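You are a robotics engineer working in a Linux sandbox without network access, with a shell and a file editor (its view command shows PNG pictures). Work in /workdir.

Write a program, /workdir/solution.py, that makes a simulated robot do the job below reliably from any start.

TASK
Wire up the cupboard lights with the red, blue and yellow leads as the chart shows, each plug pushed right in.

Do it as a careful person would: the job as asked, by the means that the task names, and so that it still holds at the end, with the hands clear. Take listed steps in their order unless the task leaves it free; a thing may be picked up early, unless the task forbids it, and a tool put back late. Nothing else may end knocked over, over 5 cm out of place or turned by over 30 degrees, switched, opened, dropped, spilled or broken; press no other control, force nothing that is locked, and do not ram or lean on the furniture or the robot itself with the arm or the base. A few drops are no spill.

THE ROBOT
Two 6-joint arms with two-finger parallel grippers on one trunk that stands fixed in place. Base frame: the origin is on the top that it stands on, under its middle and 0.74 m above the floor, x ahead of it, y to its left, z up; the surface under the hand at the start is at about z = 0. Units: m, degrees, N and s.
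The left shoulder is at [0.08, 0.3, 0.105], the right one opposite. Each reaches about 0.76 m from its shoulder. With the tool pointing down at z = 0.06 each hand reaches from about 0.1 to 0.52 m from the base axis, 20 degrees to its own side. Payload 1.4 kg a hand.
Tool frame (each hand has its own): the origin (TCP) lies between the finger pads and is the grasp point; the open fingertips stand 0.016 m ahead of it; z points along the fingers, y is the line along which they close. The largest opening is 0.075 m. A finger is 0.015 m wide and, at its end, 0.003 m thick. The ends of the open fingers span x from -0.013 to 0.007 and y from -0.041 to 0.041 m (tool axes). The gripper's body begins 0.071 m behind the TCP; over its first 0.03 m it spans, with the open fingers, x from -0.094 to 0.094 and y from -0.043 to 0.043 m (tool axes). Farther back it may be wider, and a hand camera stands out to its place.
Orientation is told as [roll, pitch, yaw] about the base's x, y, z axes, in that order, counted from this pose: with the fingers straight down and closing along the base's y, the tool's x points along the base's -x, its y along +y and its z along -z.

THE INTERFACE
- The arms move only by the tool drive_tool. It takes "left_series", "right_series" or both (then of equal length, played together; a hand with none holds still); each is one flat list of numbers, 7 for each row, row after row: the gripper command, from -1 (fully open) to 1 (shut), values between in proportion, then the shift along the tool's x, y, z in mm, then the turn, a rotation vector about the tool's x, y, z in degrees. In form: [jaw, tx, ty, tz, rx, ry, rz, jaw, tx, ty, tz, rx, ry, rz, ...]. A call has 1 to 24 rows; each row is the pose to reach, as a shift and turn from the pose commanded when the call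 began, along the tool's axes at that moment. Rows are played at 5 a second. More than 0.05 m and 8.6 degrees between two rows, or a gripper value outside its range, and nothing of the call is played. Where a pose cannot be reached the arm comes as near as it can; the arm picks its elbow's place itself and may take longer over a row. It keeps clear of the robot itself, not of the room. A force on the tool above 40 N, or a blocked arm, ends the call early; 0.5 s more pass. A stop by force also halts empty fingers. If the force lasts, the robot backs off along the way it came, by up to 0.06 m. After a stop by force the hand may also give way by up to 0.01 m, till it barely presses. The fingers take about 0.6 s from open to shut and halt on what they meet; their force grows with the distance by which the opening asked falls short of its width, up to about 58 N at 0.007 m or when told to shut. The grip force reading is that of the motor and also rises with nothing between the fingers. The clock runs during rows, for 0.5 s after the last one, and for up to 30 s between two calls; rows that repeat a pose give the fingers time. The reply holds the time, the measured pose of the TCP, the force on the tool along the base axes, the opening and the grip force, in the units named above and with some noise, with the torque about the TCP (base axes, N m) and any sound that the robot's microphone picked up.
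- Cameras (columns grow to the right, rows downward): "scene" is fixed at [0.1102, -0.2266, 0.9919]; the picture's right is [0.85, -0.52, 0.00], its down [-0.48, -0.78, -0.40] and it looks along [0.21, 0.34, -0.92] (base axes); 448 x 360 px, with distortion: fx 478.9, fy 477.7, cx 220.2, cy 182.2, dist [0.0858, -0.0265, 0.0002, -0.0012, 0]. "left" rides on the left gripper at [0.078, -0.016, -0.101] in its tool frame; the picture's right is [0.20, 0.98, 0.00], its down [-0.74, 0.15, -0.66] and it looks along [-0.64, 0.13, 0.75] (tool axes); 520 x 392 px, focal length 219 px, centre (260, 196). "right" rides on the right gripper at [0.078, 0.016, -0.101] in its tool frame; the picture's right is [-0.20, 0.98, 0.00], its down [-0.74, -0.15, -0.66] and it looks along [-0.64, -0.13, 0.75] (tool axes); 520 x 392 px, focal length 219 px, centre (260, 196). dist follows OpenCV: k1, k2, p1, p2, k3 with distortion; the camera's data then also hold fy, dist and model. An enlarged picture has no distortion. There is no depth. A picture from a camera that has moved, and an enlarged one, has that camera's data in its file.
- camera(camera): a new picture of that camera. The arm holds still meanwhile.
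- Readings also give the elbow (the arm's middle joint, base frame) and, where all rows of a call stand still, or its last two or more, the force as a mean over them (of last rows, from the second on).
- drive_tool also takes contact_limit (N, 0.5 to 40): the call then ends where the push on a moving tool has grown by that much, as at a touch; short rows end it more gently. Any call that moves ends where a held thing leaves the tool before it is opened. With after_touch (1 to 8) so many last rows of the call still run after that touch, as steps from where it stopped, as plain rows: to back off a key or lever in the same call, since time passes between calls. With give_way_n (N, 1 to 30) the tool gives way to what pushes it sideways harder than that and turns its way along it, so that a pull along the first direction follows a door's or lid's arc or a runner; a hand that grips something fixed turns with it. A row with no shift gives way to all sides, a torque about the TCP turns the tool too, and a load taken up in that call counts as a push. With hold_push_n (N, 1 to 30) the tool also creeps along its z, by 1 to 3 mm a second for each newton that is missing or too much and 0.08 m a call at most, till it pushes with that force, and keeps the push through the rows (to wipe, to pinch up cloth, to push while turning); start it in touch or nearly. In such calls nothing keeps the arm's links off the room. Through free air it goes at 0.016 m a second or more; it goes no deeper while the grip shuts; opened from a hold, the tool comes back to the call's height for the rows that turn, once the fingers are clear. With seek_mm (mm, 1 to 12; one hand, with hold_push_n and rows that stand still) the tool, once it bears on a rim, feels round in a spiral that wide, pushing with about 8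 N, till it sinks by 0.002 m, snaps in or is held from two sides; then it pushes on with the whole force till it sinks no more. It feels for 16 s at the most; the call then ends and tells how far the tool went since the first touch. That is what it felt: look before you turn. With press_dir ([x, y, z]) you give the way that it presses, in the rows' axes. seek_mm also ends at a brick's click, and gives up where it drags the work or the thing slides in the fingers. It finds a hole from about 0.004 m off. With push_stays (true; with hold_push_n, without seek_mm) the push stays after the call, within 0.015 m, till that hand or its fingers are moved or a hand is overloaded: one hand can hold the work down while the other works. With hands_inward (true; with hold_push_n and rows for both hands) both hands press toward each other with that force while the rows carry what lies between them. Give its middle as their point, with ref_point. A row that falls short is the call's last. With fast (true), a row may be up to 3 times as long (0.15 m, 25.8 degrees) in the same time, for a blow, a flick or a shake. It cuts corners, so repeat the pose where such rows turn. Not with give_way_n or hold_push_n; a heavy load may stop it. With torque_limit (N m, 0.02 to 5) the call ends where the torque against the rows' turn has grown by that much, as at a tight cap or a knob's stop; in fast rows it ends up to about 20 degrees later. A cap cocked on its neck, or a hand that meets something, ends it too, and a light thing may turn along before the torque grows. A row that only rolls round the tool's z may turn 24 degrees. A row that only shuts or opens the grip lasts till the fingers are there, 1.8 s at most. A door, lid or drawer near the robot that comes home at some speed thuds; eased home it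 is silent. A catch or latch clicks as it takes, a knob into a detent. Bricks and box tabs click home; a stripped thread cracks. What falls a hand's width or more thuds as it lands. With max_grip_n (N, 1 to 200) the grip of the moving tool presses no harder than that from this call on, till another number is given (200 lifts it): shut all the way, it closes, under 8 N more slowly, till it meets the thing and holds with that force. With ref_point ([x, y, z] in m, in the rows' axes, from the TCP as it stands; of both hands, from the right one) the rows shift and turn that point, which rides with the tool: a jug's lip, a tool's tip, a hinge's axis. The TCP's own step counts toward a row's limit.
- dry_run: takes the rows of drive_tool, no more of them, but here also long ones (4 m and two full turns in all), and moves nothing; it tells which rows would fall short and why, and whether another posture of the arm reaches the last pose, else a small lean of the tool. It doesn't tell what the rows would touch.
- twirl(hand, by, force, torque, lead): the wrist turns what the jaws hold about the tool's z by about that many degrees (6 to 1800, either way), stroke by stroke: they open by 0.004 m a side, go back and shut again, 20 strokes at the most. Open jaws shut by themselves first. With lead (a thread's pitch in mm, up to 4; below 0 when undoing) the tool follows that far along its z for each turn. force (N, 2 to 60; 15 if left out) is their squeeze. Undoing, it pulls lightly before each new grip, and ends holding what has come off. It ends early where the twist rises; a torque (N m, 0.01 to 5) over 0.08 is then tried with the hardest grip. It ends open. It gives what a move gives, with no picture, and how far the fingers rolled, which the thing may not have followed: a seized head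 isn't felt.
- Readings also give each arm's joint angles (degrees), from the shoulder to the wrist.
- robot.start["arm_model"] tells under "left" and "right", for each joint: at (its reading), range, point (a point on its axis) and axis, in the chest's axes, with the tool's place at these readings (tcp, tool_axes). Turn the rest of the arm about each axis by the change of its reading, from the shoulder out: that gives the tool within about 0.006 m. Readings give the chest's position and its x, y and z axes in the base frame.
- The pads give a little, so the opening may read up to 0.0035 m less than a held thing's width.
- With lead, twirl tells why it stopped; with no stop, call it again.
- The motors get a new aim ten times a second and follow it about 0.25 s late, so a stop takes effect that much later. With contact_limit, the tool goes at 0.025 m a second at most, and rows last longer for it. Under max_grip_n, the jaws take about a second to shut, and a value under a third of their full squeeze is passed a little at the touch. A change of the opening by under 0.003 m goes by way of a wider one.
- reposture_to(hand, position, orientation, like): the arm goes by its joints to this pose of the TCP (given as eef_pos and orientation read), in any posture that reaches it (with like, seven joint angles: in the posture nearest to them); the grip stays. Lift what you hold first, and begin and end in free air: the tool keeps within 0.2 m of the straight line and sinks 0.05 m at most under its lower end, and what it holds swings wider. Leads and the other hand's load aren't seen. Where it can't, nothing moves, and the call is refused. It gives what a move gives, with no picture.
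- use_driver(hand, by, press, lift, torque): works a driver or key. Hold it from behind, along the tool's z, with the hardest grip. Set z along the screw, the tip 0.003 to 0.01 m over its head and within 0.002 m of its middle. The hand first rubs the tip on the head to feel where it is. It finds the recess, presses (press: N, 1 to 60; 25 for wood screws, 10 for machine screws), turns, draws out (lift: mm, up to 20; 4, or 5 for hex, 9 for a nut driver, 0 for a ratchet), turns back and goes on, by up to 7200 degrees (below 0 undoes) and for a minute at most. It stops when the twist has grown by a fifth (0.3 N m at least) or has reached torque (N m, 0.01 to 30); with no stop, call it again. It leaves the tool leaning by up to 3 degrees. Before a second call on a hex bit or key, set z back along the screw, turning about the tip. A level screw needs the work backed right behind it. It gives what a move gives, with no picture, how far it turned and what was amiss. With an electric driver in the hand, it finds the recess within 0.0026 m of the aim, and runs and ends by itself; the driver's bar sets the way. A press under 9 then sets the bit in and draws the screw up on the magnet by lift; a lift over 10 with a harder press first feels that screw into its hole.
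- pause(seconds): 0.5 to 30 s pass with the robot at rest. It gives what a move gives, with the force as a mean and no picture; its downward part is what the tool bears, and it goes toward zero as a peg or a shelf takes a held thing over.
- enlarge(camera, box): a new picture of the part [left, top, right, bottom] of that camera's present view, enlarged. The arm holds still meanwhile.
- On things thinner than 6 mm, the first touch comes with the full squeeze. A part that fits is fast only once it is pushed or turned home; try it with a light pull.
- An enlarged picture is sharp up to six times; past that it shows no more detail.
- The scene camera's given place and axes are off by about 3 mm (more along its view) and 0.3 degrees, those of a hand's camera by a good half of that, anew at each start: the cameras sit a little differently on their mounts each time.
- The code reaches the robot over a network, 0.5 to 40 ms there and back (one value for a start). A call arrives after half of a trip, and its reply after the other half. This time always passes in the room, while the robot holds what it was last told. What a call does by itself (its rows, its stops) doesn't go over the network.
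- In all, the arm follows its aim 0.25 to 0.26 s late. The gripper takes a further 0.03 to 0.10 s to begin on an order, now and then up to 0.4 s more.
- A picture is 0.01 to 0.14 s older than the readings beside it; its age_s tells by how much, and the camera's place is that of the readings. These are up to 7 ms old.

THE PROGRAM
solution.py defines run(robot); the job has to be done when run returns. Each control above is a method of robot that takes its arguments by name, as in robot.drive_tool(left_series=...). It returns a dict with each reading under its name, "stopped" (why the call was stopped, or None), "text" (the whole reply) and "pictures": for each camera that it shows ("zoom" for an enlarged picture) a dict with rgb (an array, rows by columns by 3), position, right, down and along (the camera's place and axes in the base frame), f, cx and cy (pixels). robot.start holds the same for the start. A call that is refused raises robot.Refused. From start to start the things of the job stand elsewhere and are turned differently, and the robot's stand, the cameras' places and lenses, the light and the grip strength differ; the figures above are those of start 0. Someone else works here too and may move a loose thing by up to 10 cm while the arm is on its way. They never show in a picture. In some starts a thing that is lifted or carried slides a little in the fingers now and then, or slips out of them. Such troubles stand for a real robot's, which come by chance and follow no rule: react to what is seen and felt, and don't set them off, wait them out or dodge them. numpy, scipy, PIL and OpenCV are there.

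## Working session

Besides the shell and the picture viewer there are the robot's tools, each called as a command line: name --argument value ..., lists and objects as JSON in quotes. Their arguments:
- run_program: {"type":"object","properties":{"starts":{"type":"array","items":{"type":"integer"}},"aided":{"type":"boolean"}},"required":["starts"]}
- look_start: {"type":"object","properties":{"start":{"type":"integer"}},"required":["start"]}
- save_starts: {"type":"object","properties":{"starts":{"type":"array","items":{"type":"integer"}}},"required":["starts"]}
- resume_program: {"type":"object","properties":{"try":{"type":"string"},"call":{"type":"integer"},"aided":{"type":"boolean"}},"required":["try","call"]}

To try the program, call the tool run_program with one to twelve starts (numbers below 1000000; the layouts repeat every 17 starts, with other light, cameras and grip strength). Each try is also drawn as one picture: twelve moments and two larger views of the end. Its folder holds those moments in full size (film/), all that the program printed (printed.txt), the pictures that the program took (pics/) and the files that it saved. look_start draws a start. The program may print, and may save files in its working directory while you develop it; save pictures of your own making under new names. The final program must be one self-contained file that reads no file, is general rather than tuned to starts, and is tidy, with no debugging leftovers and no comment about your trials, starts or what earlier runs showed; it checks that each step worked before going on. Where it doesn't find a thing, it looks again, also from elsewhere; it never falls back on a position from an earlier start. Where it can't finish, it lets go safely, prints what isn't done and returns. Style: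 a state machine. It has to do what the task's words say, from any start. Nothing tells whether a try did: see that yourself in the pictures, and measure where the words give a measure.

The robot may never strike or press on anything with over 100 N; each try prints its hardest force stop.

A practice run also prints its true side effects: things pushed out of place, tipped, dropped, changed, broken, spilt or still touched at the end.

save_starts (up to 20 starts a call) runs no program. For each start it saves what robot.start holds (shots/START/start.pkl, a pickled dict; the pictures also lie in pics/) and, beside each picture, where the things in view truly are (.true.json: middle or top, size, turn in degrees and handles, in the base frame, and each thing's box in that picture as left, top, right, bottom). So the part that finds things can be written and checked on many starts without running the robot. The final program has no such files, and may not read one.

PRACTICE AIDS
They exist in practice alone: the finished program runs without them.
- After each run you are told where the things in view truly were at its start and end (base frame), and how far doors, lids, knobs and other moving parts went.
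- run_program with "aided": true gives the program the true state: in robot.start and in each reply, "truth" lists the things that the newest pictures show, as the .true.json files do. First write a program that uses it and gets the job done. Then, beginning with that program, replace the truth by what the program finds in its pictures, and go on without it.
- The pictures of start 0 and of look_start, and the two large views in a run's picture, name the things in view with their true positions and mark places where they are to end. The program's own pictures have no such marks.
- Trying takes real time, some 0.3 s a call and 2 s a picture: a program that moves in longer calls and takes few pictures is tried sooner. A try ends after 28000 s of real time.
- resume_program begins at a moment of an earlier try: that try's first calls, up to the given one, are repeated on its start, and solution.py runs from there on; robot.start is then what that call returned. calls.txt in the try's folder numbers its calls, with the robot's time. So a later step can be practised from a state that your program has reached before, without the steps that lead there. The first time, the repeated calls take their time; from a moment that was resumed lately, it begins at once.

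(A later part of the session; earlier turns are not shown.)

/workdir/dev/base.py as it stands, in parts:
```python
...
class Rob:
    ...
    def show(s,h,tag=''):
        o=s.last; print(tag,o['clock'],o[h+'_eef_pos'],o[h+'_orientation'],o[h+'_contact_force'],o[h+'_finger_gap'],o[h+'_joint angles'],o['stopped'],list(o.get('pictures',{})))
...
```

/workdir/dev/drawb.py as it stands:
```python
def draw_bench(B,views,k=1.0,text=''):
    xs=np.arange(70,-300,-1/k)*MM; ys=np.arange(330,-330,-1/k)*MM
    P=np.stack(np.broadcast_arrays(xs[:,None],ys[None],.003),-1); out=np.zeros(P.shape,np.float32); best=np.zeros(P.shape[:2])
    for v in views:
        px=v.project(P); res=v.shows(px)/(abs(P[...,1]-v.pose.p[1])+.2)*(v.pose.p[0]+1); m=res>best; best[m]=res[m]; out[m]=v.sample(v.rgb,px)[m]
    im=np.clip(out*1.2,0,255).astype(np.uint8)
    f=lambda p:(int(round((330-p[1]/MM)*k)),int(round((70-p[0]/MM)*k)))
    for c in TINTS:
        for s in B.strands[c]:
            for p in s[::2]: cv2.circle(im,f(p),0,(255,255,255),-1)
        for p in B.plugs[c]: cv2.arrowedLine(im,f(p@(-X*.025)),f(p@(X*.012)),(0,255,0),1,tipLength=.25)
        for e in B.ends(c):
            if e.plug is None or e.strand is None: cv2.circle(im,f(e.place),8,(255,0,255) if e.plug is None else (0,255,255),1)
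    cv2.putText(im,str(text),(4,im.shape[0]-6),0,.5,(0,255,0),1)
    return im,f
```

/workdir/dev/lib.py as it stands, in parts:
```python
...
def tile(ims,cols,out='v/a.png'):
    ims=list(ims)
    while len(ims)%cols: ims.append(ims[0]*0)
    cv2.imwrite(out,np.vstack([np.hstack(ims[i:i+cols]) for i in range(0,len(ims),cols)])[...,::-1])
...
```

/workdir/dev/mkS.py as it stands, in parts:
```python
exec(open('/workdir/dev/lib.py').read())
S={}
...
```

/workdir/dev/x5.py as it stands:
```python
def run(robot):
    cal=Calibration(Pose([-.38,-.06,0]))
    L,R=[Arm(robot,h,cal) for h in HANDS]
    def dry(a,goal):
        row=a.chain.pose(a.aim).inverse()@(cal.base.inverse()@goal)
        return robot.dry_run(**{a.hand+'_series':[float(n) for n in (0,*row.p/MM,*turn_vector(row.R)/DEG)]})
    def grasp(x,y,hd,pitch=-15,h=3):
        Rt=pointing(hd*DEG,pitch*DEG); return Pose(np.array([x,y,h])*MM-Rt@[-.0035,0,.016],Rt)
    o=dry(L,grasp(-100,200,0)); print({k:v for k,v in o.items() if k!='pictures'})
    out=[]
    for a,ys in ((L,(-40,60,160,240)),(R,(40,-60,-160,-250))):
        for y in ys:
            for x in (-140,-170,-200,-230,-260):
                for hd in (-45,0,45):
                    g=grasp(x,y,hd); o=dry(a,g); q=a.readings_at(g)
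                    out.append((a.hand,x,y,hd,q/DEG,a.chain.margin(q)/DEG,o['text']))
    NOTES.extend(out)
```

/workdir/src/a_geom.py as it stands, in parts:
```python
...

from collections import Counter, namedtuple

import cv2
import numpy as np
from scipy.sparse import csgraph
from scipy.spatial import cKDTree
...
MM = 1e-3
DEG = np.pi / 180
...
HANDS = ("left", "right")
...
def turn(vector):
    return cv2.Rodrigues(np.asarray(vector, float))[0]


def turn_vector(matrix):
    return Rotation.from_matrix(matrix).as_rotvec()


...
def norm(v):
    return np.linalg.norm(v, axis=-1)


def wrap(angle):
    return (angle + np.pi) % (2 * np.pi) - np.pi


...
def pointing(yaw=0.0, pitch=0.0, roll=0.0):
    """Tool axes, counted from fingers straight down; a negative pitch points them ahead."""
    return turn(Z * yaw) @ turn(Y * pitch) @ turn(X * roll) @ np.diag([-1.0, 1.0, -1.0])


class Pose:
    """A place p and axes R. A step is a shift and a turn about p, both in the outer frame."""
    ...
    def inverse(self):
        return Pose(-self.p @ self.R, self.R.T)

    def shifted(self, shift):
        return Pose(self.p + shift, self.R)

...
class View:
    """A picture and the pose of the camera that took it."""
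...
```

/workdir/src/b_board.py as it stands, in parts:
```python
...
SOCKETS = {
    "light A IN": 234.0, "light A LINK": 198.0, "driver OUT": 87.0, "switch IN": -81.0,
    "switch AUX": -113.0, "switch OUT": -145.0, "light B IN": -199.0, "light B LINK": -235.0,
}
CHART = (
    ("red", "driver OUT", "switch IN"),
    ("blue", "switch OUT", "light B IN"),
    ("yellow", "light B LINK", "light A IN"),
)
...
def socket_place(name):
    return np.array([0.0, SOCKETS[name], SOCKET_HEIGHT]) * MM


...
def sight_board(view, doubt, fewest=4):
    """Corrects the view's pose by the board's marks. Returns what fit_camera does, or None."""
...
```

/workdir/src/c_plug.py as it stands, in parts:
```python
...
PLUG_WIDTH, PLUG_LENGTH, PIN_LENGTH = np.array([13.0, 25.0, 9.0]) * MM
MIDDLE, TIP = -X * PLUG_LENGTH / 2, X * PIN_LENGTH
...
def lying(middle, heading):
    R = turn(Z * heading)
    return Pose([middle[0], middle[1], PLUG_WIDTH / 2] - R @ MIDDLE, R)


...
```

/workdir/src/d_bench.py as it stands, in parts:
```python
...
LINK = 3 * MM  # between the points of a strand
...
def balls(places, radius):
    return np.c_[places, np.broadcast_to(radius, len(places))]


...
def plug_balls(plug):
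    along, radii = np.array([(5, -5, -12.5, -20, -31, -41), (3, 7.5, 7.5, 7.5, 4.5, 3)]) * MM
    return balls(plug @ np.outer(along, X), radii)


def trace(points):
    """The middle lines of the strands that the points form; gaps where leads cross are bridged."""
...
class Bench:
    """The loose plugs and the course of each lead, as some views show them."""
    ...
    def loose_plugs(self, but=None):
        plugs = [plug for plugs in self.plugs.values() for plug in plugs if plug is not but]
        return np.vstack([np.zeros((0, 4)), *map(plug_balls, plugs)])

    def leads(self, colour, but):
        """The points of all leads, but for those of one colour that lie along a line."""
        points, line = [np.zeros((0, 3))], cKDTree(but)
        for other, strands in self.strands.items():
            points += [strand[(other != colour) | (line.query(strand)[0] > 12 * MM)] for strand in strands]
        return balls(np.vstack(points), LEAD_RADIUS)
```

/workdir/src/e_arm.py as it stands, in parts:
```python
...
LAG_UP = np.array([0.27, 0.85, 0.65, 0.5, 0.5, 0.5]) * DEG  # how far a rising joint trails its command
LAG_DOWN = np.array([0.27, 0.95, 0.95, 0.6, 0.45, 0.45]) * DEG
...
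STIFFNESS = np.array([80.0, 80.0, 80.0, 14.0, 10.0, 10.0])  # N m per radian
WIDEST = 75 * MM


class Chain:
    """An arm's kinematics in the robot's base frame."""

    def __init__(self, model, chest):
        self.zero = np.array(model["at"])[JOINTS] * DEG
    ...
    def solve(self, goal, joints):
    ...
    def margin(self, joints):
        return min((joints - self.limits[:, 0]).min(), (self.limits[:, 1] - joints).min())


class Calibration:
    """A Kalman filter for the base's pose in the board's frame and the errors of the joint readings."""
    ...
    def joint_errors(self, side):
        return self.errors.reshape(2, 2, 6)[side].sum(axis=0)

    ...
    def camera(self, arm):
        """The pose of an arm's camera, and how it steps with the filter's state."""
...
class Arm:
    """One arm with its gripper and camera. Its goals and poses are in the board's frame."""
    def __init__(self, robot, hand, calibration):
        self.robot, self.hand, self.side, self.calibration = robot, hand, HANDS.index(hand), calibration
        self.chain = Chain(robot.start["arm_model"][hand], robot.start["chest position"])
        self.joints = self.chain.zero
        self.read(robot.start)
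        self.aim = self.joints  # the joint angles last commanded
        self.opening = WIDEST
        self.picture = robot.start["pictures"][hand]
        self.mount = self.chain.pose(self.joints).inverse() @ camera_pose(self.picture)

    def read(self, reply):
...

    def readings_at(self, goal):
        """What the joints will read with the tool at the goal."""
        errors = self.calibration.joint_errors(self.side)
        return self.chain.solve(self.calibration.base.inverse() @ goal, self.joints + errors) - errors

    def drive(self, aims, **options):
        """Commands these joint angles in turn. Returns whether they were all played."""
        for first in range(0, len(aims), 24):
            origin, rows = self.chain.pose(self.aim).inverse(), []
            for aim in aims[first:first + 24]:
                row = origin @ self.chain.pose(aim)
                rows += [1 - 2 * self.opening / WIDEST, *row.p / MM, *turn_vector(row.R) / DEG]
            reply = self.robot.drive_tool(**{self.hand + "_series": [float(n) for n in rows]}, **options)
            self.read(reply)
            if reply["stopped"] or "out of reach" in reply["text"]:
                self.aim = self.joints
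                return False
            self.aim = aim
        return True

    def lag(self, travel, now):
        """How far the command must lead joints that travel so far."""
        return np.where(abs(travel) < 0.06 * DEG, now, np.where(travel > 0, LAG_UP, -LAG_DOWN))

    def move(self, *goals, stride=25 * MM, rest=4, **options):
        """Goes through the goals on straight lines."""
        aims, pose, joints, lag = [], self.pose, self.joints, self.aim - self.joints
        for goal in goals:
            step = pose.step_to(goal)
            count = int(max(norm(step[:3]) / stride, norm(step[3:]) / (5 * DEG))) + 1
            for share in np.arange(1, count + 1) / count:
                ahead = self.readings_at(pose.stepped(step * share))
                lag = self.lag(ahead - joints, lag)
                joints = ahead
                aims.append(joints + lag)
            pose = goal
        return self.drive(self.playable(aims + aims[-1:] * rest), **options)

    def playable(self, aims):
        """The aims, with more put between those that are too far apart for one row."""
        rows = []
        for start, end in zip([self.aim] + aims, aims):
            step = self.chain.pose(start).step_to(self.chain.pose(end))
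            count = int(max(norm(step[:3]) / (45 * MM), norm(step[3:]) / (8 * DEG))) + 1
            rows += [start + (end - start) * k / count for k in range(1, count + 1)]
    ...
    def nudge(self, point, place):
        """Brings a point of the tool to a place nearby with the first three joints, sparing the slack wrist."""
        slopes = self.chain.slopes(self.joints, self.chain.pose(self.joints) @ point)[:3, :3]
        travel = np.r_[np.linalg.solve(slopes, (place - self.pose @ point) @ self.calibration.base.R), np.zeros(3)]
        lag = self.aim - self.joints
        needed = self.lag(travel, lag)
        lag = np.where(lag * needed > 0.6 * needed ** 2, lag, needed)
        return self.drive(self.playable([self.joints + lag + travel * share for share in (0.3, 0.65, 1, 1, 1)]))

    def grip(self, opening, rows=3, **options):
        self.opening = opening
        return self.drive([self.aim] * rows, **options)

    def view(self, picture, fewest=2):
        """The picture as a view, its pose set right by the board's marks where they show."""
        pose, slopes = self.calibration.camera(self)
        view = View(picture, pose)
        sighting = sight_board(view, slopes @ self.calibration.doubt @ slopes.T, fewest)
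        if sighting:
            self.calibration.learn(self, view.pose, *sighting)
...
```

run_program --starts '[14]' --aided true

```text
start 14: the program ran to its end; ended at 5 s after 121 calls; force stops 0; side effects: none; picture: runs/011_start14/film.png
truly, at the start (base frame, m): red link lead middle [0.221, 0.145, 0.003]; red plug middle [0.278, 0.257, 0.007], turned -139.0 degrees; red plug middle [0.283, 0.032, 0.007], turned 147.0 degrees; blue link lead middle [0.265, -0.057, 0.003]; blue plug middle [0.335, -0.032, 0.007], turned -165.0 degrees; blue plug middle [0.297, -0.127, 0.007], turned 116.0 degrees; yellow link lead middle [0.182, 0.018, 0.002]; yellow plug middle [0.212, 0.281, 0.007], turned -133.0 degrees; yellow plug middle [0.332, -0.197, 0.007], turned 166.0 degrees; steel face plate middle [0.472, -0.297, 0.04], turned -92.0 degrees; orange cross screwdriver middle [0.341, 0.395, 0.093], turned 0.0 degrees; grid frame middle [0.297, -0.297, 0.04], turned -88.0 degrees; brown fuse carrier middle [0.457, -0.421, 0.016], turned -90.0 degrees; red fuse carrier middle [0.457, -0.465, 0.016], turned -90.0 degrees; brown fuse carrier middle [0.513, -0.465, 0.016], turned -90.0 degrees; wiring chart middle [0.633, 0.073, 0.133], turned -97.0 degrees
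truly, at the end (base frame, m): red link lead middle [0.221, 0.145, 0.003]; red plug middle [0.278, 0.257, 0.007], turned -139.0 degrees; red plug middle [0.283, 0.032, 0.007], turned 147.0 degrees; blue link lead middle [0.265, -0.057, 0.003]; blue plug middle [0.335, -0.032, 0.007], turned -165.0 degrees; blue plug middle [0.297, -0.127, 0.007], turned 116.0 degrees; yellow link lead middle [0.182, 0.018, 0.002]; yellow plug middle [0.212, 0.281, 0.007], turned -133.0 degrees; yellow plug middle [0.332, -0.197, 0.007], turned 166.0 degrees; steel face plate middle [0.472, -0.297, 0.04], turned -92.0 degrees; orange cross screwdriver middle [0.341, 0.395, 0.093], turned 0.0 degrees; grid frame middle [0.297, -0.297, 0.04], turned -88.0 degrees; brown fuse carrier middle [0.457, -0.421, 0.016], turned -90.0 degrees; red fuse carrier middle [0.457, -0.465, 0.016], turned -90.0 degrees; brown fuse carrier middle [0.513, -0.465, 0.016], turned -90.0 degrees; wiring chart middle [0.633, 0.073, 0.133], turned -97.0 degrees
red plug', 'centre': [0.278, 0.257, 0.007], 'size': [0.013, 0.013, 0.046], 'yaw': -139.0, 'tilt': 90, 'foot_top_z': [0.0, 0.013]}, {'name': 'red plug', 'centre': [0.283, 0.032, 0.007], 'size': [0.013, 0.013, 0.046], 'yaw': 147.0, 'tilt': 90, 'foot_top_z': [0.0, 0.013]}, {'name': 'blue link lead', 'centre': [0.265, -0.057, 0.003], 'corners': [[0.265, -0.024, 0.002], [0.245, -0.086, 0.002], [0.279, -0.117, 0.007], [0.315, -0.026, 0.007]], 'top_z': 0.007}, {'name': 'blue plug', 'centre': [0.335, -0.032, 0.007], 'size': [0.013, 0.013, 0.046], 'yaw': -165.0, 'tilt': 90, 'foot_top_z': [0.0, 0.013]}, {'name': 'blue plug', 'centre': [0.297, -0.127, 0.007], 'size': [0.013, 0.013, 0.046], 'yaw': 116.0, 'tilt': 90, 'foot_top_z': [0.0, 0.013]}, {'name': 'yellow link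 lead', 'centre': [0.182, 0.018, 0.002], 'corners': [[0.193, 0.275, 0.007], [0.138, 0.23, 0.002], [0.241, -0.19, 0.002], [0.311, -0.201, 0.007]], 'top_z': 0.007}, {'name': 'yellow plug', 'centre': [0.212, 0.281, 0.007], 'size': [0.013, 0.013, 0.046], 'yaw': -133.0, 'tilt': 90, 'foot_top_z': [0.0, 0.013]}, {'name': 'yellow plug', 'centre': [0.332, -0.197, 0.007], 'size': [0.013, 0.013, 0.046], 'yaw': 166.0, 'tilt': 90, 'foot_top_z': [0.0, 0.013]}, {'name': 'steel face plate', 'centre': [0.472, -0.297, 0.04], 'size': [0.148, 0.148, 0.008], 'yaw': -92.0, 'tilt': 0, 'foot_top_z': [0.036, 0.044]}, {'name': 'orange cross screwdriver', 'centre': [0.341, 0.395, 0.093], 'size': [0.029, 0.029, 0.174], 'yaw': 0.0, 'tilt': 1, 'foot_top_z': [0.006, 0.18]}, {'name': 'grid frame', 'centre': [0.297, -0.297, 0.04], 'size': [0.132, 0.128, 0.008], 'yaw': -88.0, 'tilt': 0, 'foot_top_z': [0.036, 0.044]}, {'name': 'brown fuse carrier', 'centre': [0.457, -0.421, 0.016], 'size': [0.014, 0.027, 0.021], 'yaw': -90.0, 'tilt': 0, 'foot_top_z': [0.005, 0.026]}, {'name': 'red fuse carrier', 'centre': [0.457, -0.465, 0.016], 'size': [0.014, 0.027, 0.021], 'yaw': -90.0, 'tilt': 0, 'foot_top_z': [0.005, 0.026]}, {'name': 'brown fuse carrier', 'centre': [0.513, -0.465, 0.016], 'size': [0.014, 0.027, 0.021], 'yaw': -90.0, 'tilt': 0, 'foot_top_z': [0.005, 0.026]}, {'name': 'wiring chart', 'centre': [0.633, 0.073, 0.133], 'size': [0.42, 0.193, 0.265], 'yaw': -97.0, 'tilt': 0, 'foot_top_z': [0.0, 0.265]}]}
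Traceback (most recent call last):
  File "solution.py", line 862, in run
    try: _run(r)
         ~~~~^^^
  File "solution.py", line 845, in run
    NOTES.extend(out)
    ^^^^^
NameError: name 'NOTES' is not defined. Did you mean: 'DOTS'?
```

```bash
cd /workdir; cat > /tmp/t.py <<'E'
exec(open('/workdir/dev/lib.py').read())
log=pickle.load(open('runs/011_start14/log.pkl','rb'))
print({k:v for k,v in log[1][2].items() if k not in('pictures','truth')})
class Rb: start=log[0][2]
cal=Calibration(Pose([-.38,-.06,0])); L,R=[Arm(Rb,h,cal) for h in HANDS]
def grasp(x,y,hd,pitch=-15,h=3):
    Rt=pointing(hd*DEG,pitch*DEG); return Pose(np.array([x,y,h])*MM-Rt@[-.0035,0,.016],Rt)
i=2; seen=set()
for a,ys in ((L,(-40,60,160,240)),(R,(40,-60,-160,-250))):
    for y in ys:
        for x in (-140,-170,-200,-230,-260):
            row=[]
            for hd in (-45,0,45):
                g=grasp(x,y,hd); q=a.readings_at(g); t=log[i][2]['text']; i+=1
                import re
                key=re.sub(r'-?[\d.]+','N',t)
                if key not in seen: seen.add(key); print('NEW',len(seen),t)
                row.append('%5.0f k%d'%(a.chain.margin(q)/DEG,sorted(seen,key=lambda s:len(s)).index(key) if 0 else len(key)))
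            print(a.hand,y,x,row)
E
python3 /tmp/t.py
```

```text
{'stopped': None, 'text': 'every row is in reach', 'every row is in reach': ''}
NEW 1 every row is in reach
left -40 -140 ['   50 k21', '   43 k21', '   14 k21']
left -40 -170 ['   51 k21', '   42 k21', '    9 k21']
left -40 -200 ['   50 k21', '   41 k21', '    4 k21']
NEW 2 left hand would fall short: row 1 (row 1: the arm would meet the robot's body; short by 0.012 m and 0.0 degrees; no clear posture reaches the last pose from here; it does with the tool turned by [-10.0, 11.0, -3.0] degrees about the base axes)
NEW 3 left hand would fall short: row 1 (row 1: joint 6 at its end (1 is at the shoulder); short by 0.005 m and 1.0 degrees; no clear posture reaches the last pose from here; it does with the tool turned by [-15.0, 0.0, -3.0] degrees about the base axes)
left -40 -230 ['   50 k21', '   40 k227', '   -1 k233']
left -40 -260 ['   49 k21', '   39 k227', '   -7 k233']
left 60 -140 ['   42 k21', '   43 k21', '   26 k21']
left 60 -170 ['   38 k21', '   40 k21', '   21 k21']
left 60 -200 ['   34 k21', '   37 k21', '   14 k21']
left 60 -230 ['   32 k21', '   35 k21', '    7 k21']
left 60 -260 ['   30 k21', '   33 k21', '   -2 k233']
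left 160 -140 ['   31 k21', '   31 k21', '   34 k21']
left 160 -170 ['   27 k227', '   27 k21', '   30 k21']
left 160 -200 ['   23 k227', '   24 k21', '   26 k21']
NEW 4 left hand would fall short: row 1 (row 1: the arm would meet the robot's body; short by 0.094 m and 16.0 degrees; no clear posture reaches the last pose from here)
left 160 -230 ['   20 k156', '   21 k227', '   24 k227']
left 160 -260 ['   18 k156', '   20 k227', '   15 k156']
left 240 -140 ['   29 k21', '   28 k227', '   29 k21']
left 240 -170 ['   25 k21', '   24 k227', '   25 k21']
left 240 -200 ['   21 k227', '   20 k156', '   21 k227']
left 240 -230 ['   19 k156', '   18 k156', '   19 k227']
left 240 -260 ['   15 k156', '   16 k156', '   15 k156']
right 40 -140 ['    6 k21', '   30 k21', '   40 k21']
right 40 -170 ['    2 k21', '   30 k21', '   41 k21']
NEW 5 right hand would fall short: row 1 (row 1: joint 6 at its end (1 is at the shoulder); short by 0.01 m and 1.0 degrees; no clear posture reaches the last pose from here; it does with the tool turned by [0.0, 15.0, -3.0] degrees about the base axes)
right 40 -200 ['   -2 k234', '   30 k21', '   42 k21']
right 40 -230 ['   -6 k234', '   30 k21', '   42 k21']
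NEW 6 right hand would fall short: row 1 (row 1: the arm would meet the robot's body; short by 0.02 m and 2.0 degrees; no clear posture reaches the last pose from here; it does with the tool turned by [-10.0, -10.0, -4.0] degrees about the base axes)
right 40 -260 ['  -10 k234', '   29 k21', '   42 k228']
right -60 -140 ['   12 k21', '   41 k21', '   49 k21']
right -60 -170 ['    8 k21', '   41 k21', '   50 k21']
right -60 -200 ['    3 k21', '   40 k21', '   50 k21']
right -60 -230 ['   -2 k234', '   39 k228', '   49 k21']
right -60 -260 ['   -8 k234', '   38 k228', '   49 k21']
right -160 -140 ['   23 k21', '   47 k21', '   45 k21']
right -160 -170 ['   18 k21', '   43 k21', '   41 k21']
right -160 -200 ['   12 k21', '   40 k21', '   37 k21']
right -160 -230 ['    5 k21', '   38 k21', '   35 k21']
right -160 -260 ['   -3 k234', '   37 k21', '   33 k21']
right -250 -140 ['   37 k21', '   34 k21', '   33 k21']
right -250 -170 ['   33 k21', '   30 k21', '   29 k228']
right -250 -200 ['   28 k21', '   27 k21', '   25 k228']
right -250 -230 ['   19 k228', '   24 k21', '   23 k228']
NEW 7 right hand would fall short: row 1 (row 1: the arm would meet the robot's body; short by 0.04 m and 6.0 degrees; no clear posture reaches the last pose from here)
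right -250 -260 ['    7 k157', '   23 k228', '   21 k228']
```

```bash
cd /workdir; df -h . | tail -1; du -sh runs; ls runs/008_start14/pics | head -12; ls runs/008_start14/pics | wc -l; head -12 runs/008_start14/calls.txt; cat dev/fing.py | head -30; cat > /tmp/t.py <<'E'
exec(open('/workdir/dev/lib.py').read())
log=pickle.load(open('runs/008_start14/log.pkl','rb'))
for i,(n,k,o) in enumerate(log[:8]): print(i,n,list(o.get('pictures',{})),[ (a,type(b).__name__) for p in o.get('pictures',{}).values() for a,b in p.items()][:12])
p=log[3][2]['pictures']['left']['rgb']; print(p.dtype)
for f in sorted(glob.glob('runs/008_start14/pics/*left.png'))[:3]: print(f,abs(cv2.imread(f)[...,::-1].astype(int)-p).max())
E
python3 /tmp/t.py
```

```text
/dev/vda        252G  3.6G   78G   5% /
803M	runs
000_left.json
000_left.png
000_right.json
000_right.png
000_scene.json
000_scene.png
001_scene.json
001_scene.png
003_left.json
003_left.png
007_left.json
007_left.png
228
1 0.2 s camera
2 2.9 s drive_tool
3 3.0 s camera
4 8.5 s drive_tool
5 9.6 s drive_tool
6 9.7 s camera
7 9.7 s enlarge
8 11.3 s drive_tool
9 11.3 s camera
10 11.4 s enlarge
11 12.9 s drive_tool
12 13.0 s camera
import sys; sys.path.insert(0,'dev')
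from lib import *
log=pickle.load(open('runs/007_start14/log.pkl','rb'))
class R: start=log[0][2]
a=Arm(R,'left',Calibration(Pose([0,0,0]))); print(a.mount.p/MM,a.mount.R)
z=[e[2]['pictures']['zoom'] for e in log if e[0]=='enlarge'][-1]; w=[e[2]['pictures'] for e in log if e[0]=='camera'][-1]['left']
rel=camera_pose(w).inverse()@camera_pose(z); print(rel.p,turn_vector(rel.R),z['f'],z['cx'],z['cy'])
v=View(z,a.mount@rel)
def back(px,y):
    u=np.array([520-px[0]/1.25,392-px[1]/1.25]); d=v.pose.R@np.r_[(u-v.centre)/v.f,1]; return (v.pose.p+d*(y-v.pose.p[1])/d[1])/MM
for p in ((174,305),(191,277),(208,30),(0,55),(90,190)): print(p,back(p,.0375))
print(back((470,357),-.0375))
log=pickle.load(open('runs/006_start14/log.pkl','rb')); N=pickle.load(open('runs/006_start14/notes.pkl','rb'))
ims=[]
for n in N:
    if n['call'] in (11,19,25,108,116,124,127,130,133):
        v=View(log[n['call']][2]['pictures']['zoom'],Pose(*n['pose'])); p=Pose(*n['plug']); sc=v.f/v.depth(p.p)*MM
        px=v.project(p@(-X*.018)); w=24*sc; K=620/(2*w)
        M=np.array([[K,0,310-K*(px[0]-.5)],[0,K,310-K*(px[1]-.5)]])
        im=cv2.warpAffine(v.rgb.astype(np.uint8),M,(620,620),flags=cv2.INTER_CUBIC)
        pl,o,nn,parts,mis,met=outline_misses(v,'red',p,.7*MM)
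        for q,m in zip(o,met): cv2.circle(im,tuple(np.round(((q-px)*K+310)*16).astype(int)),16,(0,255,0) if m else (255,0,255),-1,cv2.LINE_AA,4)
        ims.append(label(im,n['call']))
tile(ims,3)
0 start ['scene', 'right', 'left'] [('position', 'ndarray'), ('right', 'ndarray'), ('down', 'ndarray'), ('along', 'ndarray'), ('f', 'float'), ('cx', 'float'), ('cy', 'float'), ('fy', 'float'), ('dist', 'ndarray'), ('model', 'str'), ('age_s', 'float'), ('rgb', 'ndarray')]
1 camera ['scene'] [('position', 'ndarray'), ('right', 'ndarray'), ('down', 'ndarray'), ('along', 'ndarray'), ('f', 'float'), ('cx', 'float'), ('cy', 'float'), ('fy', 'float'), ('dist', 'ndarray'), ('model', 'str'), ('age_s', 'float'), ('rgb', 'ndarray')]
2 drive_tool [] []
3 camera ['left'] [('position', 'ndarray'), ('right', 'ndarray'), ('down', 'ndarray'), ('along', 'ndarray'), ('f', 'float'), ('cx', 'float'), ('cy', 'float'), ('age_s', 'float'), ('rgb', 'ndarray')]
4 drive_tool [] []
5 drive_tool [] []
6 camera ['left'] [('position', 'ndarray'), ('right', 'ndarray'), ('down', 'ndarray'), ('along', 'ndarray'), ('f', 'float'), ('cx', 'float'), ('cy', 'float'), ('age_s', 'float'), ('rgb', 'ndarray')]
7 enlarge ['zoom'] [('position', 'ndarray'), ('right', 'ndarray'), ('down', 'ndarray'), ('along', 'ndarray'), ('f', 'float'), ('cx', 'float'), ('cy', 'float'), ('age_s', 'float'), ('rgb', 'ndarray')]
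uint8
runs/008_start14/pics/000_left.png 243
runs/008_start14/pics/003_left.png 0
runs/008_start14/pics/007_left.png 237
```

```bash
cd /workdir; python3 - <<'E'
import re
p='src/e_arm.py'; s=open(p).read()
s=s.replace('''WIDEST = 75 * MM

''','''WIDEST = 75 * MM


class Hindered(Exception):
    """A move ended before its goal."""

''')
old=s[s.index('    def readings_at(self, goal):'):s.index('    def lag(self, travel, now):')]
new='''    def readings_at(self, goal):
        """What the joints will read with the tool at the goal."""
        errors = self.calibration.joint_errors(self.side)
        return self.chain.solve(self.calibration.base.inverse() @ goal, self.joints + errors) - errors

    def series(self, aims):
        """The rows that take the tool from its present command through these joint angles."""
        origin, rows = self.chain.pose(self.aim).inverse(), []
        for aim in aims:
            row = origin @ self.chain.pose(aim)
            rows += [1 - 2 * self.opening / WIDEST, *row.p / MM, *turn_vector(row.R) / DEG]
        return {self.hand + "_series": [float(n) for n in rows]}

    def reaches(self, *goals):
        """Whether the tool gets to the goals in easy postures, with room to spare towards the robot's body."""
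        aims = []
        for goal in goals:
            aims.append(self.readings_at(goal.shifted(-X * 8 * MM)))
            if (self.chain.margin(aims[-1]) < 4 * DEG or aims[-1][2] < 28 * DEG
                    or goal.p[1] * self.outward < -70 * MM):
                return False
        return "fall short" not in self.robot.dry_run(**self.series(aims))["text"]

    def drive(self, aims, **options):
        """Commands these joint angles in turn."""
        for first in range(0, len(aims), 24):
            self.read(self.robot.drive_tool(**self.series(aims[first:first + 24]), **options))
            short = "out of reach" in self.reply["text"]
            if short or self.reply["stopped"]:
                self.aim, self.adrift = self.joints, not self.reply["stopped"]
                raise Hindered
            self.aim = aims[first:first + 24][-1]

'''
s=s.replace(old,new)
s=s.replace('''        self.aim = self.joints  # the joint angles last commanded
''','''        self.outward = 1 - 2 * self.side  # along y, to the arm's own side
        self.aim = self.joints  # the joint angles last commanded ...
        self.adrift = False  # ... unless a row has fallen short
''')
s=s.replace("        return self.drive(self.playable(aims + aims[-1:] * rest), **options)\n",'''        self.drive(self.playable(aims + aims[-1:] * rest), **options)

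    def travel(self, *goals):
        """A move that ends in free air, where the command can't be far from the readings."""
        self.move(*goals, stride=40 * MM, rest=3)
        if self.adrift:
            self.aim = self.joints + np.clip(self.aim - self.joints, -1.2 * LAG_DOWN, 1.2 * LAG_UP)
''')
s=s.replace("        return self.drive(self.playable([self.joints + lag + travel * share for share in (0.3, 0.65, 1, 1, 1)]))\n",'''        self.ease(self.joints + lag + travel)

    def ease(self, aim, rest=2):
        """Shifts the command gently to joint angles nearby."""
        self.drive(self.playable([self.aim + (aim - self.aim) * share for share in (0.3, 0.65, 1)] + [aim] * rest))

    def load(self, point, force):
        """How far the command must lead the joints for a point of the tool to push with a force."""
        slopes = self.chain.slopes(self.joints, self.chain.pose(self.joints) @ point)[:3]
        return force @ self.calibration.base.R @ slopes / STIFFNESS
''')
s=s.replace('''    def grip(self, opening, rows=3, **options):
        self.opening = opening
        return self.drive([self.aim] * rows, **options)

    def view(self, picture, fewest=2):
        """The picture as a view, its pose set right by the board's marks where they show."""
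        pose, slopes = self.calibration.camera(self)
        view = View(picture, pose)
        sighting = sight_board(view, slopes @ self.calibration.doubt @ slopes.T, fewest)
''','''    def grip(self, opening):
        self.opening = opening
        self.drive([self.aim] * 3)

    def view(self, picture):
        """The picture as a view, its pose set right by the board's marks where they show."""
        pose, slopes = self.calibration.camera(self)
        view, doubt = View(picture, pose), slopes @ self.calibration.doubt @ slopes.T
        sighting = sight_board(view, doubt, 5 if np.trace(doubt[:3, :3]) > (6 * MM) ** 2 else 2)
''')
open(p,'w').write(s)
E
git init -q . 2>/dev/null; printf 'runs\nshots\nv\npics\nstart0\n' > .gitignore; git add -A >/dev/null; git commit -qm "before planner" ; sed -n 88,215p src/e_arm.py
```

```text
        by_joint = np.kron(np.eye(2), self.base.R) @ arm.chain.slopes(joints, camera.p)
        slopes[:, 6 + 12 * arm.side:18 + 12 * arm.side] = np.tile(by_joint, 2)
        return pose, slopes

    def learn(self, arm, seen, information, gradient):
        """Takes in a sighting, which put the arm's camera at the pose seen."""
        base, errors, change = self.base, self.errors, np.zeros(30)
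        for _ in range(3):
            pose, slopes = self.camera(arm)
            gain = self.doubt @ slopes.T @ np.linalg.inv(np.eye(6) + information @ slopes @ self.doubt @ slopes.T)
            change = gain @ (gradient - information @ (seen.step_to(pose) - slopes @ change))
            self.base, self.errors = Pose(change[:3], turn(change[3:6])) @ base, errors + change[6:]
        doubt = self.doubt - gain @ information @ slopes @ self.doubt
        self.doubt = (doubt + doubt.T) / 2


class Arm:
    """One arm with its gripper and camera. Its goals and poses are in the board's frame."""

    def __init__(self, robot, hand, calibration):
        self.robot, self.hand, self.side, self.calibration = robot, hand, HANDS.index(hand), calibration
        self.chain = Chain(robot.start["arm_model"][hand], robot.start["chest position"])
        self.joints = self.chain.zero
        self.read(robot.start)
        self.outward = 1 - 2 * self.side  # along y, to the arm's own side
        self.aim = self.joints  # the joint angles last commanded ...
        self.adrift = False  # ... unless a row has fallen short
        self.opening = WIDEST
        self.picture = robot.start["pictures"][hand]
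        self.mount = self.chain.pose(self.joints).inverse() @ camera_pose(self.picture)

    def read(self, reply):
        roll, pitch, yaw = np.array(reply[self.hand + "_orientation"]) * DEG
        tool = Pose(reply[self.hand + "_eef_pos"], pointing(yaw, pitch, roll))
        joints = self.chain.solve(tool, np.array(reply[self.hand + "_joint angles"])[JOINTS] * DEG)
        self.calibration.loosen(self.side, joints - self.joints)
        self.joints, self.reply = joints, reply
        self.gap = reply[self.hand + "_finger_gap"]
        self.force = self.calibration.base.R @ reply[self.hand + "_contact_force"]

    @property
    def pose(self):
        return self.calibration.base @ self.chain.pose(self.joints + self.calibration.joint_errors(self.side))

    def readings_at(self, goal):
        """What the joints will read with the tool at the goal."""
        errors = self.calibration.joint_errors(self.side)
        return self.chain.solve(self.calibration.base.inverse() @ goal, self.joints + errors) - errors

    def series(self, aims):
        """The rows that take the tool from its present command through these joint angles."""
        origin, rows = self.chain.pose(self.aim).inverse(), []
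        for aim in aims:
            row = origin @ self.chain.pose(aim)
            rows += [1 - 2 * self.opening / WIDEST, *row.p / MM, *turn_vector(row.R) / DEG]
        return {self.hand + "_series": [float(n) for n in rows]}

    def reaches(self, *goals):
        """Whether the tool gets to the goals in easy postures, with room to spare towards the robot's body."""
        aims = []
        for goal in goals:
            aims.append(self.readings_at(goal.shifted(-X * 8 * MM)))
            if (self.chain.margin(aims[-1]) < 4 * DEG or aims[-1][2] < 28 * DEG
                    or goal.p[1] * self.outward < -70 * MM):
                return False
        return "fall short" not in self.robot.dry_run(**self.series(aims))["text"]

    def drive(self, aims, **options):
        """Commands these joint angles in turn."""
        for first in range(0, len(aims), 24):
            self.read(self.robot.drive_tool(**self.series(aims[first:first + 24]), **options))
            short = "out of reach" in self.reply["text"]
            if short or self.reply["stopped"]:
                self.aim, self.adrift = self.joints, not self.reply["stopped"]
                raise Hindered
            self.aim = aims[first:first + 24][-1]

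    def lag(self, travel, now):
        """How far the command must lead joints that travel so far."""
        return np.where(abs(travel) < 0.06 * DEG, now, np.where(travel > 0, LAG_UP, -LAG_DOWN))

    def move(self, *goals, stride=25 * MM, rest=4, **options):
        """Goes through the goals on straight lines."""
        aims, pose, joints, lag = [], self.pose, self.joints, self.aim - self.joints
        for goal in goals:
            step = pose.step_to(goal)
            count = int(max(norm(step[:3]) / stride, norm(step[3:]) / (5 * DEG))) + 1
            for share in np.arange(1, count + 1) / count:
                ahead = self.readings_at(pose.stepped(step * share))
                lag = self.lag(ahead - joints, lag)
                joints = ahead
                aims.append(joints + lag)
            pose = goal
        self.drive(self.playable(aims + aims[-1:] * rest), **options)

    def travel(self, *goals):
        """A move that ends in free air, where the command can't be far from the readings."""
        self.move(*goals, stride=40 * MM, rest=3)
        if self.adrift:
            self.aim = self.joints + np.clip(self.aim - self.joints, -1.2 * LAG_DOWN, 1.2 * LAG_UP)

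    def playable(self, aims):
        """The aims, with more put between those that are too far apart for one row."""
        rows = []
        for start, end in zip([self.aim] + aims, aims):
            step = self.chain.pose(start).step_to(self.chain.pose(end))
            count = int(max(norm(step[:3]) / (45 * MM), norm(step[3:]) / (8 * DEG))) + 1
            rows += [start + (end - start) * k / count for k in range(1, count + 1)]
        return rows

    def nudge(self, point, place):
        """Brings a point of the tool to a place nearby with the first three joints, sparing the slack wrist."""
        slopes = self.chain.slopes(self.joints, self.chain.pose(self.joints) @ point)[:3, :3]
        travel = np.r_[np.linalg.solve(slopes, (place - self.pose @ point) @ self.calibration.base.R), np.zeros(3)]
        lag = self.aim - self.joints
        needed = self.lag(travel, lag)
        lag = np.where(lag * needed > 0.6 * needed ** 2, lag, needed)
        self.ease(self.joints + lag + travel)

    def ease(self, aim, rest=2):
        """Shifts the command gently to joint angles nearby."""
        self.drive(self.playable([self.aim + (aim - self.aim) * share for share in (0.3, 0.65, 1)] + [aim] * rest))

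    def load(self, point, force):
        """How far the command must lead the joints for a point of the tool to push with a force."""
        slopes = self.chain.slopes(self.joints, self.chain.pose(self.joints) @ point)[:3]
        return force @ self.calibration.base.R @ slopes / STIFFNESS
bash: git: command not found
bash: git: command not found
```

```bash
cd /workdir; rm -f .gitignore; python3 - <<'E'
p='src/e_arm.py'; s=open(p).read()
s=s.replace("        self.ease(self.joints + lag + travel)\n","        self.drive(self.playable([self.joints + lag + travel * share for share in (0.3, 0.65, 1, 1, 1)]))\n")
open(p,'w').write(s)
E
cat > src/f_plan.py <<'E'


# ---------------------------------------------------------------- what to do next

FINGERTIP = np.array([-3.5, 0, 16]) * MM  # the fingers' leading corner, in the tool's frame
LEAN = -15 * DEG  # the pitch of a grasp that keeps the gripper off the board while a plug goes in
UPRIGHT = 8 * DEG  # that of a grasp close to the robot's body
LEADS = {colour: sorted(sockets, key=SOCKETS.get) for colour, *sockets in CHART}  # sockets from right to left


@dataclass
class Errand:
    """One end of a lead, how it is taken, and where it goes: into its socket, or else to a spot."""

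    colour: str
    socket: str
    arm: Arm
    plug: Pose = None
    pitch: float = LEAN
    opening: float = 24 * MM
    pinch: Pose = None  # where the lead is taken if its plug can't be: x points along it to the plug
    yaw: float = 0.0  # of the tool, from that of the pinch
    tail: float = 0.0  # the length from the pinch to the plug's tip
    spot: Pose = None
    held: Pose = None  # the plug in the tool's frame


def fingers_at(place, yaw, pitch):
    R = pointing(yaw, pitch)
    return Pose(place - R @ FINGERTIP, R)


def grasp(plug, pitch=LEAN):
    return fingers_at(plug @ (-14.5 * MM * X) - 3.5 * MM * Z, plug.heading, pitch)


def clearance(tool, opening, obstacles):
    """The least gap between the obstacles and the gripper, the room between its fingers included."""
    x, y, z = (tool.inverse() @ obstacles[:, :3]).T / MM
    up, half = 16 - z, opening / MM / 2
    thickness = np.maximum(3 + 0.18 * up, 0.47 * up - 3.4)
    fingers = np.max([0.8 * (-3.5 - x) - 0.6 * up, x - 7 - 0.2 * up, abs(y) - half - thickness, -up, up - 87], axis=0)
    body = np.max([abs(x) - 94, abs(y) - max(43, half + 27), 87 - up], axis=0)
    return (np.minimum(fingers, body) * MM - obstacles[:, 3]).min(initial=1)


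def gap(some, others):
    """The least gap between two sets of balls."""
    return (norm(some[:, None, :3] - others[:, :3]) - some[:, 3:] - others[:, 3]).min(initial=1)


def room(tool, opening, hard, plugs, leads):
    """How much room the gripper has to spare as it comes down to a pose."""
    way = min(clearance(tool.shifted(Z * height * MM), opening, hard) for height in (0, 40, 90))
    return min(way - 4 * MM, clearance(tool, opening, plugs) - 2 * MM, clearance(tool, opening, leads) - 0.5 * MM)


def covered(place, colour):
    """Whether a plug that lies here would end up under or inside the loop of a lead that is plugged in."""
    right, left = (socket_place(name)[1] for name in LEADS[colour])
    return right - 30 * MM < place[1] < left + 30 * MM and place[0] > -150 * MM


class Planner:
    """Chooses the next errand for the bench as it lies."""

    def __init__(self, arms, bench, tries):
        self.arms, self.bench, self.tries, self.hard = arms, bench, tries, bench.hard()

    def open_ends(self, colour):
        """The loose ends of a lead with their sockets; none unless all were found."""
        sockets, ends = [name for name in LEADS[colour] if name not in self.bench.seated], self.bench.ends(colour)
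        return list(zip(ends, sockets)) if len(ends) == len(sockets) else []

    def arms_for(self, socket):
        """The arm that serves a socket, then the other."""
        return self.arms if SOCKETS[socket] > 0 else self.arms[::-1]

    def next_errand(self, colour):
        ends = self.open_ends(colour)
        for later in list(LEADS)[list(LEADS).index(colour) + 1:] if ends else []:
            for end, socket in self.open_ends(later):
                if covered(end.place, colour) and self.tries[socket, "shift"] < 3:
                    errand = self.shift(later, end, socket)
                    if errand:
                        return errand
        errands = []
        for end, socket in ends:
            errand = self.by_plug(colour, end, socket, self.arms_for(socket)[:1], [LEAN])
            if errand:
                errands.append(errand)
            elif self.tries[socket, "shift"] < 8 and (errand := self.shift(colour, end, socket)):
                return errand
        return max(errands, key=lambda errand: self.lane(errand), default=None)

    def lane(self, errand):
        """How far the other loose plugs lie from the way into the errand's socket."""
        way = balls(socket_place(errand.socket) * (0, 1, 0) - np.outer(np.arange(0, 90, 10) * MM, X), 0)
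        return gap(way, self.bench.loose_plugs(errand.plug))

    def around(self, colour, plug):
        """The obstacles for a grasp of a plug."""
        own = plug @ np.outer(np.arange(10, -45, -5) * MM, X)
        return self.hard, self.bench.loose_plugs(plug), self.bench.leads(colour, own)

    def by_plug(self, colour, end, socket, arms, pitches):
        if end.plug is None or self.tries[socket, "grasp"] >= 2:
            return None
        obstacles = self.around(colour, end.plug)
        for arm, pitch in product(arms, pitches):
            tool = grasp(end.plug, pitch)
            opening = next((o for o in np.array([32, 28, 24, 21]) * MM if room(tool, o, *obstacles) > 0), None)
            if opening and arm.reaches(tool.shifted(Z * 90 * MM), tool):
                return Errand(colour, socket, arm, end.plug, pitch, opening)
        return None

    def by_lead(self, colour, end, socket):
        if end.strand is None:
            return None
        unseen = PIN_LENGTH if end.plug else 45 * MM
        first = int(((54 * MM if end.plug else 12 * MM)) / LINK) + 3 * self.tries[socket, "pinch"] % 9
        for k in range(first, min(first + 35, len(end.strand) - 4), 2):
            tangent = end.strand[k - 3] - end.strand[k + 3]
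            pinch = Pose(end.strand[k] * (1, 1, 0), turn(Z * np.arctan2(tangent[1], tangent[0])))
            leads = self.bench.leads(colour, end.strand[max(k - 8, 0):k + 9])
            for yaw, pitch in product(np.array([0, -20, 20, 180, 160, -160]) * DEG, (LEAN, UPRIGHT)):
                tool = fingers_at(pinch.p, pinch.heading + yaw, pitch)
                if abs(wrap(pinch.heading + yaw)) > 100 * DEG or room(tool, 21 * MM, self.hard, self.bench.loose_plugs(), leads) < 0:
                    continue
                for arm in self.arms_for(socket):
                    if arm.reaches(tool.shifted(Z * 90 * MM), tool):
                        return Errand(colour, socket, arm, end.plug, pitch, 21 * MM, pinch, yaw, k * LINK + unseen)
        return None

    def shift(self, colour, end, socket):
        """An errand that takes an end to a better spot on the bench."""
        errand = self.by_plug(colour, end, socket, self.arms_for(socket), [LEAN, UPRIGHT]) or self.by_lead(colour, end, socket)
        if errand:
            errand.spot = self.free_spot(errand, end.place)
        return errand if errand and errand.spot else None

    def free_spot(self, errand, place):
        """A spot near the errand's socket where its plug will be easy to take when its turn comes."""
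        colour, home = errand.colour, socket_place(errand.socket)[1]
        partner = next(name for name in LEADS[colour] if name != errand.socket)
        lane = socket_place(partner)[1]
        others = [end.place for end in self.bench.ends(colour) if norm(end.place - place) > 15 * MM]
        anchor = max(others, key=lambda other: norm(other - place), default=socket_place(partner))
        earlier = list(LEADS)[:list(LEADS).index(colour)]
        hard = np.vstack([self.hard, *(plug_balls(Pose(socket_place(name))) for lead in earlier for name in LEADS[lead])])
        plugs = self.bench.loose_plugs(errand.plug)
        leads = self.bench.leads(colour, place[None], 50 * MM)
        nearest = -75 if errand.pinch else -45
        spots = []
        for x, y, heading in product(np.arange(nearest, -190, -8) * MM, np.arange(-248, 249, 4) * MM, (0, -0.4, 0.4)):
            if not any(covered((x + 8 * MM, y + side * 4 * MM), lead) for lead in earlier for side in (-1, 1)):
                stretch = np.hypot(x - anchor[0], y - anchor[1]) - abs(home - lane) - 70 * MM
                cost = np.hypot((x + 60 * MM) / 2, y - home) + 0.1 * np.hypot(x - place[0], y - place[1]) + 0.04 * abs(heading)
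                spots.append((cost + 3 * max(stretch, 0) + 3 * max(30 * MM - abs(y - lane), 0) * (x > -0.12), (x, y), heading))
        best, least = None, 1.0
        for cost, middle, heading in sorted(spots):
            if cost > least:
                break
            spot = lying(middle, heading)
            spare = min(room(grasp(spot), 28 * MM, hard, plugs, leads), gap(plug_balls(spot), np.vstack([plugs, leads])))
            cost += 25 * max((12 * MM if errand.pinch else 3 * MM) - spare, 0) / (3 if errand.pinch else 1)
            if cost < least - 2 * MM and all(arm.reaches(grasp(spot)) for arm in {errand.arm, self.arms_for(errand.socket)[0]} if arm is errand.arm or y * arm.outward > 0):
                best, least = spot, cost
        return best
E
python3 - <<'E'
p='/workdir/src/d_bench.py'; s=open(p).read()
s=s.replace('''    def leads(self, colour, but):
        """The points of all leads, but for those of one colour that lie along a line."""''','''    def leads(self, colour, but, within=12 * MM):
        """The points of all leads, but for those of one colour that lie along a line."""''').replace("[0] > 12 * MM)] for strand","[0] > within)] for strand")
open(p,'w').write(s)
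p='/workdir/src/a_geom.py'; s=open(p).read()
s=s.replace("from collections import Counter, namedtuple\n","from collections import Counter, namedtuple\nfrom dataclasses import dataclass\nfrom enum import Enum, auto\nfrom itertools import product\n")
open(p,'w').write(s)
E
cat dev/grid.py
```

```text
import sys,cv2,numpy as np,glob
def grid(files,out,cols=3,rot=True,scale=1):
    ims=[]
    for f in files:
        im=cv2.imread(f)
        if rot: im=im[::-1,::-1].copy()
        im=cv2.resize(im,(int(520*scale),int(392*scale)),interpolation=cv2.INTER_CUBIC if scale>1 else cv2.INTER_AREA)
        cv2.putText(im,f.split('/')[-1][:-4],(4,16),0,0.55,(0,255,0),1); ims.append(im)
    while len(ims)%cols: ims.append(ims[0]*0)
    cv2.imwrite(out,np.vstack([np.hstack(ims[i:i+cols]) for i in range(0,len(ims),cols)]))
if __name__=='__main__':
    grid(sys.argv[3:],'v/g.png',int(sys.argv[1]),True,float(sys.argv[2]))
```

```bash
cd /workdir; python3 - <<'E'
p='src/f_plan.py'; s=open(p).read()
s=s.replace("all(arm.reaches(grasp(spot)) for arm in {errand.arm, self.arms_for(errand.socket)[0]} if arm is errand.arm or y * arm.outward > 0):","all(arm.reaches(grasp(spot)) for arm in arms):")
s=s.replace("        best, least = None, 1.0\n","        arms = [arm for arm in self.arms if arm in (errand.arm, self.arms_for(errand.socket)[0])]\n        best, least = None, 1.0\n")
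open(p,'w').write(s)
E
cat > dev/tplan.py <<'E'
exec(open('/workdir/dev/lib.py').read()); exec(open('/workdir/dev/drawb.py').read())
S=pickle.load(open('/tmp/S.pkl','rb')); ims=[]
for s in sorted(S):
    d=S[s]; st=pickle.load(open('shots/%d/start.pkl'%(s-17),'rb'))
    class Rb:
        start=st; n=0
        @staticmethod
        def dry_run(**k): Rb.n+=1; return dict(text='')
    cal=Calibration(Pose(*d['base'])); arms=[Arm(Rb,h,cal) for h in HANDS]
    vs=[View(d['views'][i][2],Pose(*d['views'][i][3])) for i in (0,3,6,9)]
    B=Bench(vs,{}); im,f=draw_bench(B,vs,.6,s-17); t0=time.time(); tries=Counter(); out=[]
    for step in range(12):
        col=next((c for c in LEADS if any(n not in B.seated for n in LEADS[c])),None)
        if not col: break
        e=Planner(arms,B,tries).next_errand(col)
        if not e: out.append('NONE '+col); break
        if e.spot:
            tries[e.socket,'shift']+=1
            src=e.pinch.p if e.pinch else e.plug@MIDDLE
            out.append('%s%s%s%d%s>(%d,%d,%d)'%(e.colour[0],e.arm.hand[0].upper(),'pinch%d/%d/'%(e.tail/MM,e.yaw/DEG) if e.pinch else '',e.opening/MM,'U' if e.pitch>0 else '',*((e.spot@MIDDLE)[:2]/MM),e.spot.heading/DEG))
            cv2.line(im,f(src),f(e.spot@MIDDLE),(255,128,255),1); cv2.arrowedLine(im,f(e.spot@(-X*.025)),f(e.spot@TIP),(255,0,255),2)
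            B.plugs[e.colour]=[p for p in B.plugs[e.colour] if p is not e.plug]+[e.spot]
        else:
            out.append('%s%s%d'%(e.colour[0],e.arm.hand[0].upper(),e.opening/MM)); B.plugs[e.colour]=[p for p in B.plugs[e.colour] if p is not e.plug]; B.seated[e.socket]=e.colour
        if e.plug: B.strands[e.colour]=[x for x in (q[norm(q-e.plug.p)>.06] for q in B.strands[e.colour]) if len(x)>8]
    print(s-17,' '.join(out),'%.1fs'%(time.time()-t0),Rb.n); ims.append(im)
tile(ims,4)
E
python3 dev/tplan.py
```

```text
0 bR32>(-53,-160,22) rRpinch63/0/21>(-155,-28,0) rL32 rR32 bR32 bR32 yR32 yL28 0.8s 24
1 bR32>(-61,-116,0) rL32 rR32 bR32 bR32 yL32 NONE yellow 0.2s 18
2 bR32>(-61,-144,0) rL32 rR32 bR32 bR32 yRpinch93/-20/21>(-74,-235,-22) yL32 yR32 0.3s 14
3 bR32>(-45,-116,0) bR32>(-45,-160,0) rL32 rR32 bR32 bR32 yLpinch93/0/21>(-75,232,0) yL32 yR32 0.3s 25
4 bR32>(-61,-144,0) rL32 rR32 yR32>(-61,-236,0) bRpinch63/20/21>(-75,-196,0) bR32 bR32 yR32 NONE yellow 0.3s 14
5 bR32>(-45,-116,0) bL32>(-165,-60,0) rL32 rR24 bR32 bR32 yLpinch63/0/21>(-75,232,0) yL32 yR32 3.6s 22
6 bR32>(-61,-144,0) rL32 rR32 bR32 bR32 yRpinch129/0/21>(-74,-235,-22) yL32 yR32 0.3s 14
7 bR32>(-85,-120,0) rL32 rR24 bR32 bR32 yLpinch69/-20/21>(-75,232,0) yL32 yR32 0.3s 31
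8 bR32>(-45,-140,0) rR32U>(-61,-44,0) rL32 rR32 yR32>(-61,-236,0) bR32 bR32 yLpinch56/0/21>(-75,228,0) yL32 yR32 0.4s 22
9 bRpinch63/0/21>(-179,-164,0) rR32 rL32 bR32 bR32 yL32 NONE yellow 0.4s 17
10 bR32>(-69,-156,0) rL32 rR32 bR32 bR32 yRpinch99/-20/21>(-155,-236,0) yL32 yR32 0.3s 21
11 bR32>(-61,-144,0) rRpinch69/0/21>(-139,-28,0) rLpinch81/-20/21>(-75,88,0) rL32 rR32 bR32 bR24 yRpinch99/0/21>(-155,-236,0) yL32 yR32 0.5s 31
12 bR32>(-61,-144,0) rL32 rR32 yR32>(-61,-236,0) bR32 bR32 yLpinch111/-20/21>(-75,232,0) yL32 yR32 0.3s 17
13 bR32>(-61,-144,0) rL32 rR32 yR32>(-61,-236,0) bR32 bR32 yLpinch123/-20/21>(-75,224,0) yL32 yR32 0.3s 19
14 bR32>(-61,-144,0) rL32 rR32 bR32 bR32 yRpinch129/-20/21>(-74,-235,-22) yL32 yR32 0.3s 14
15 bR32>(-61,-144,0) rR32U>(-61,-80,0) rL32 rR32 bR32 bR32 yRpinch129/-20/21>(-74,-235,-22) yL32 yR32 0.3s 16
16 bR32>(-45,-132,0) rL32 rR32 bR32 bR32 yLpinch63/0/21>(-75,200,0) yL32 yR28 0.3s 25
```

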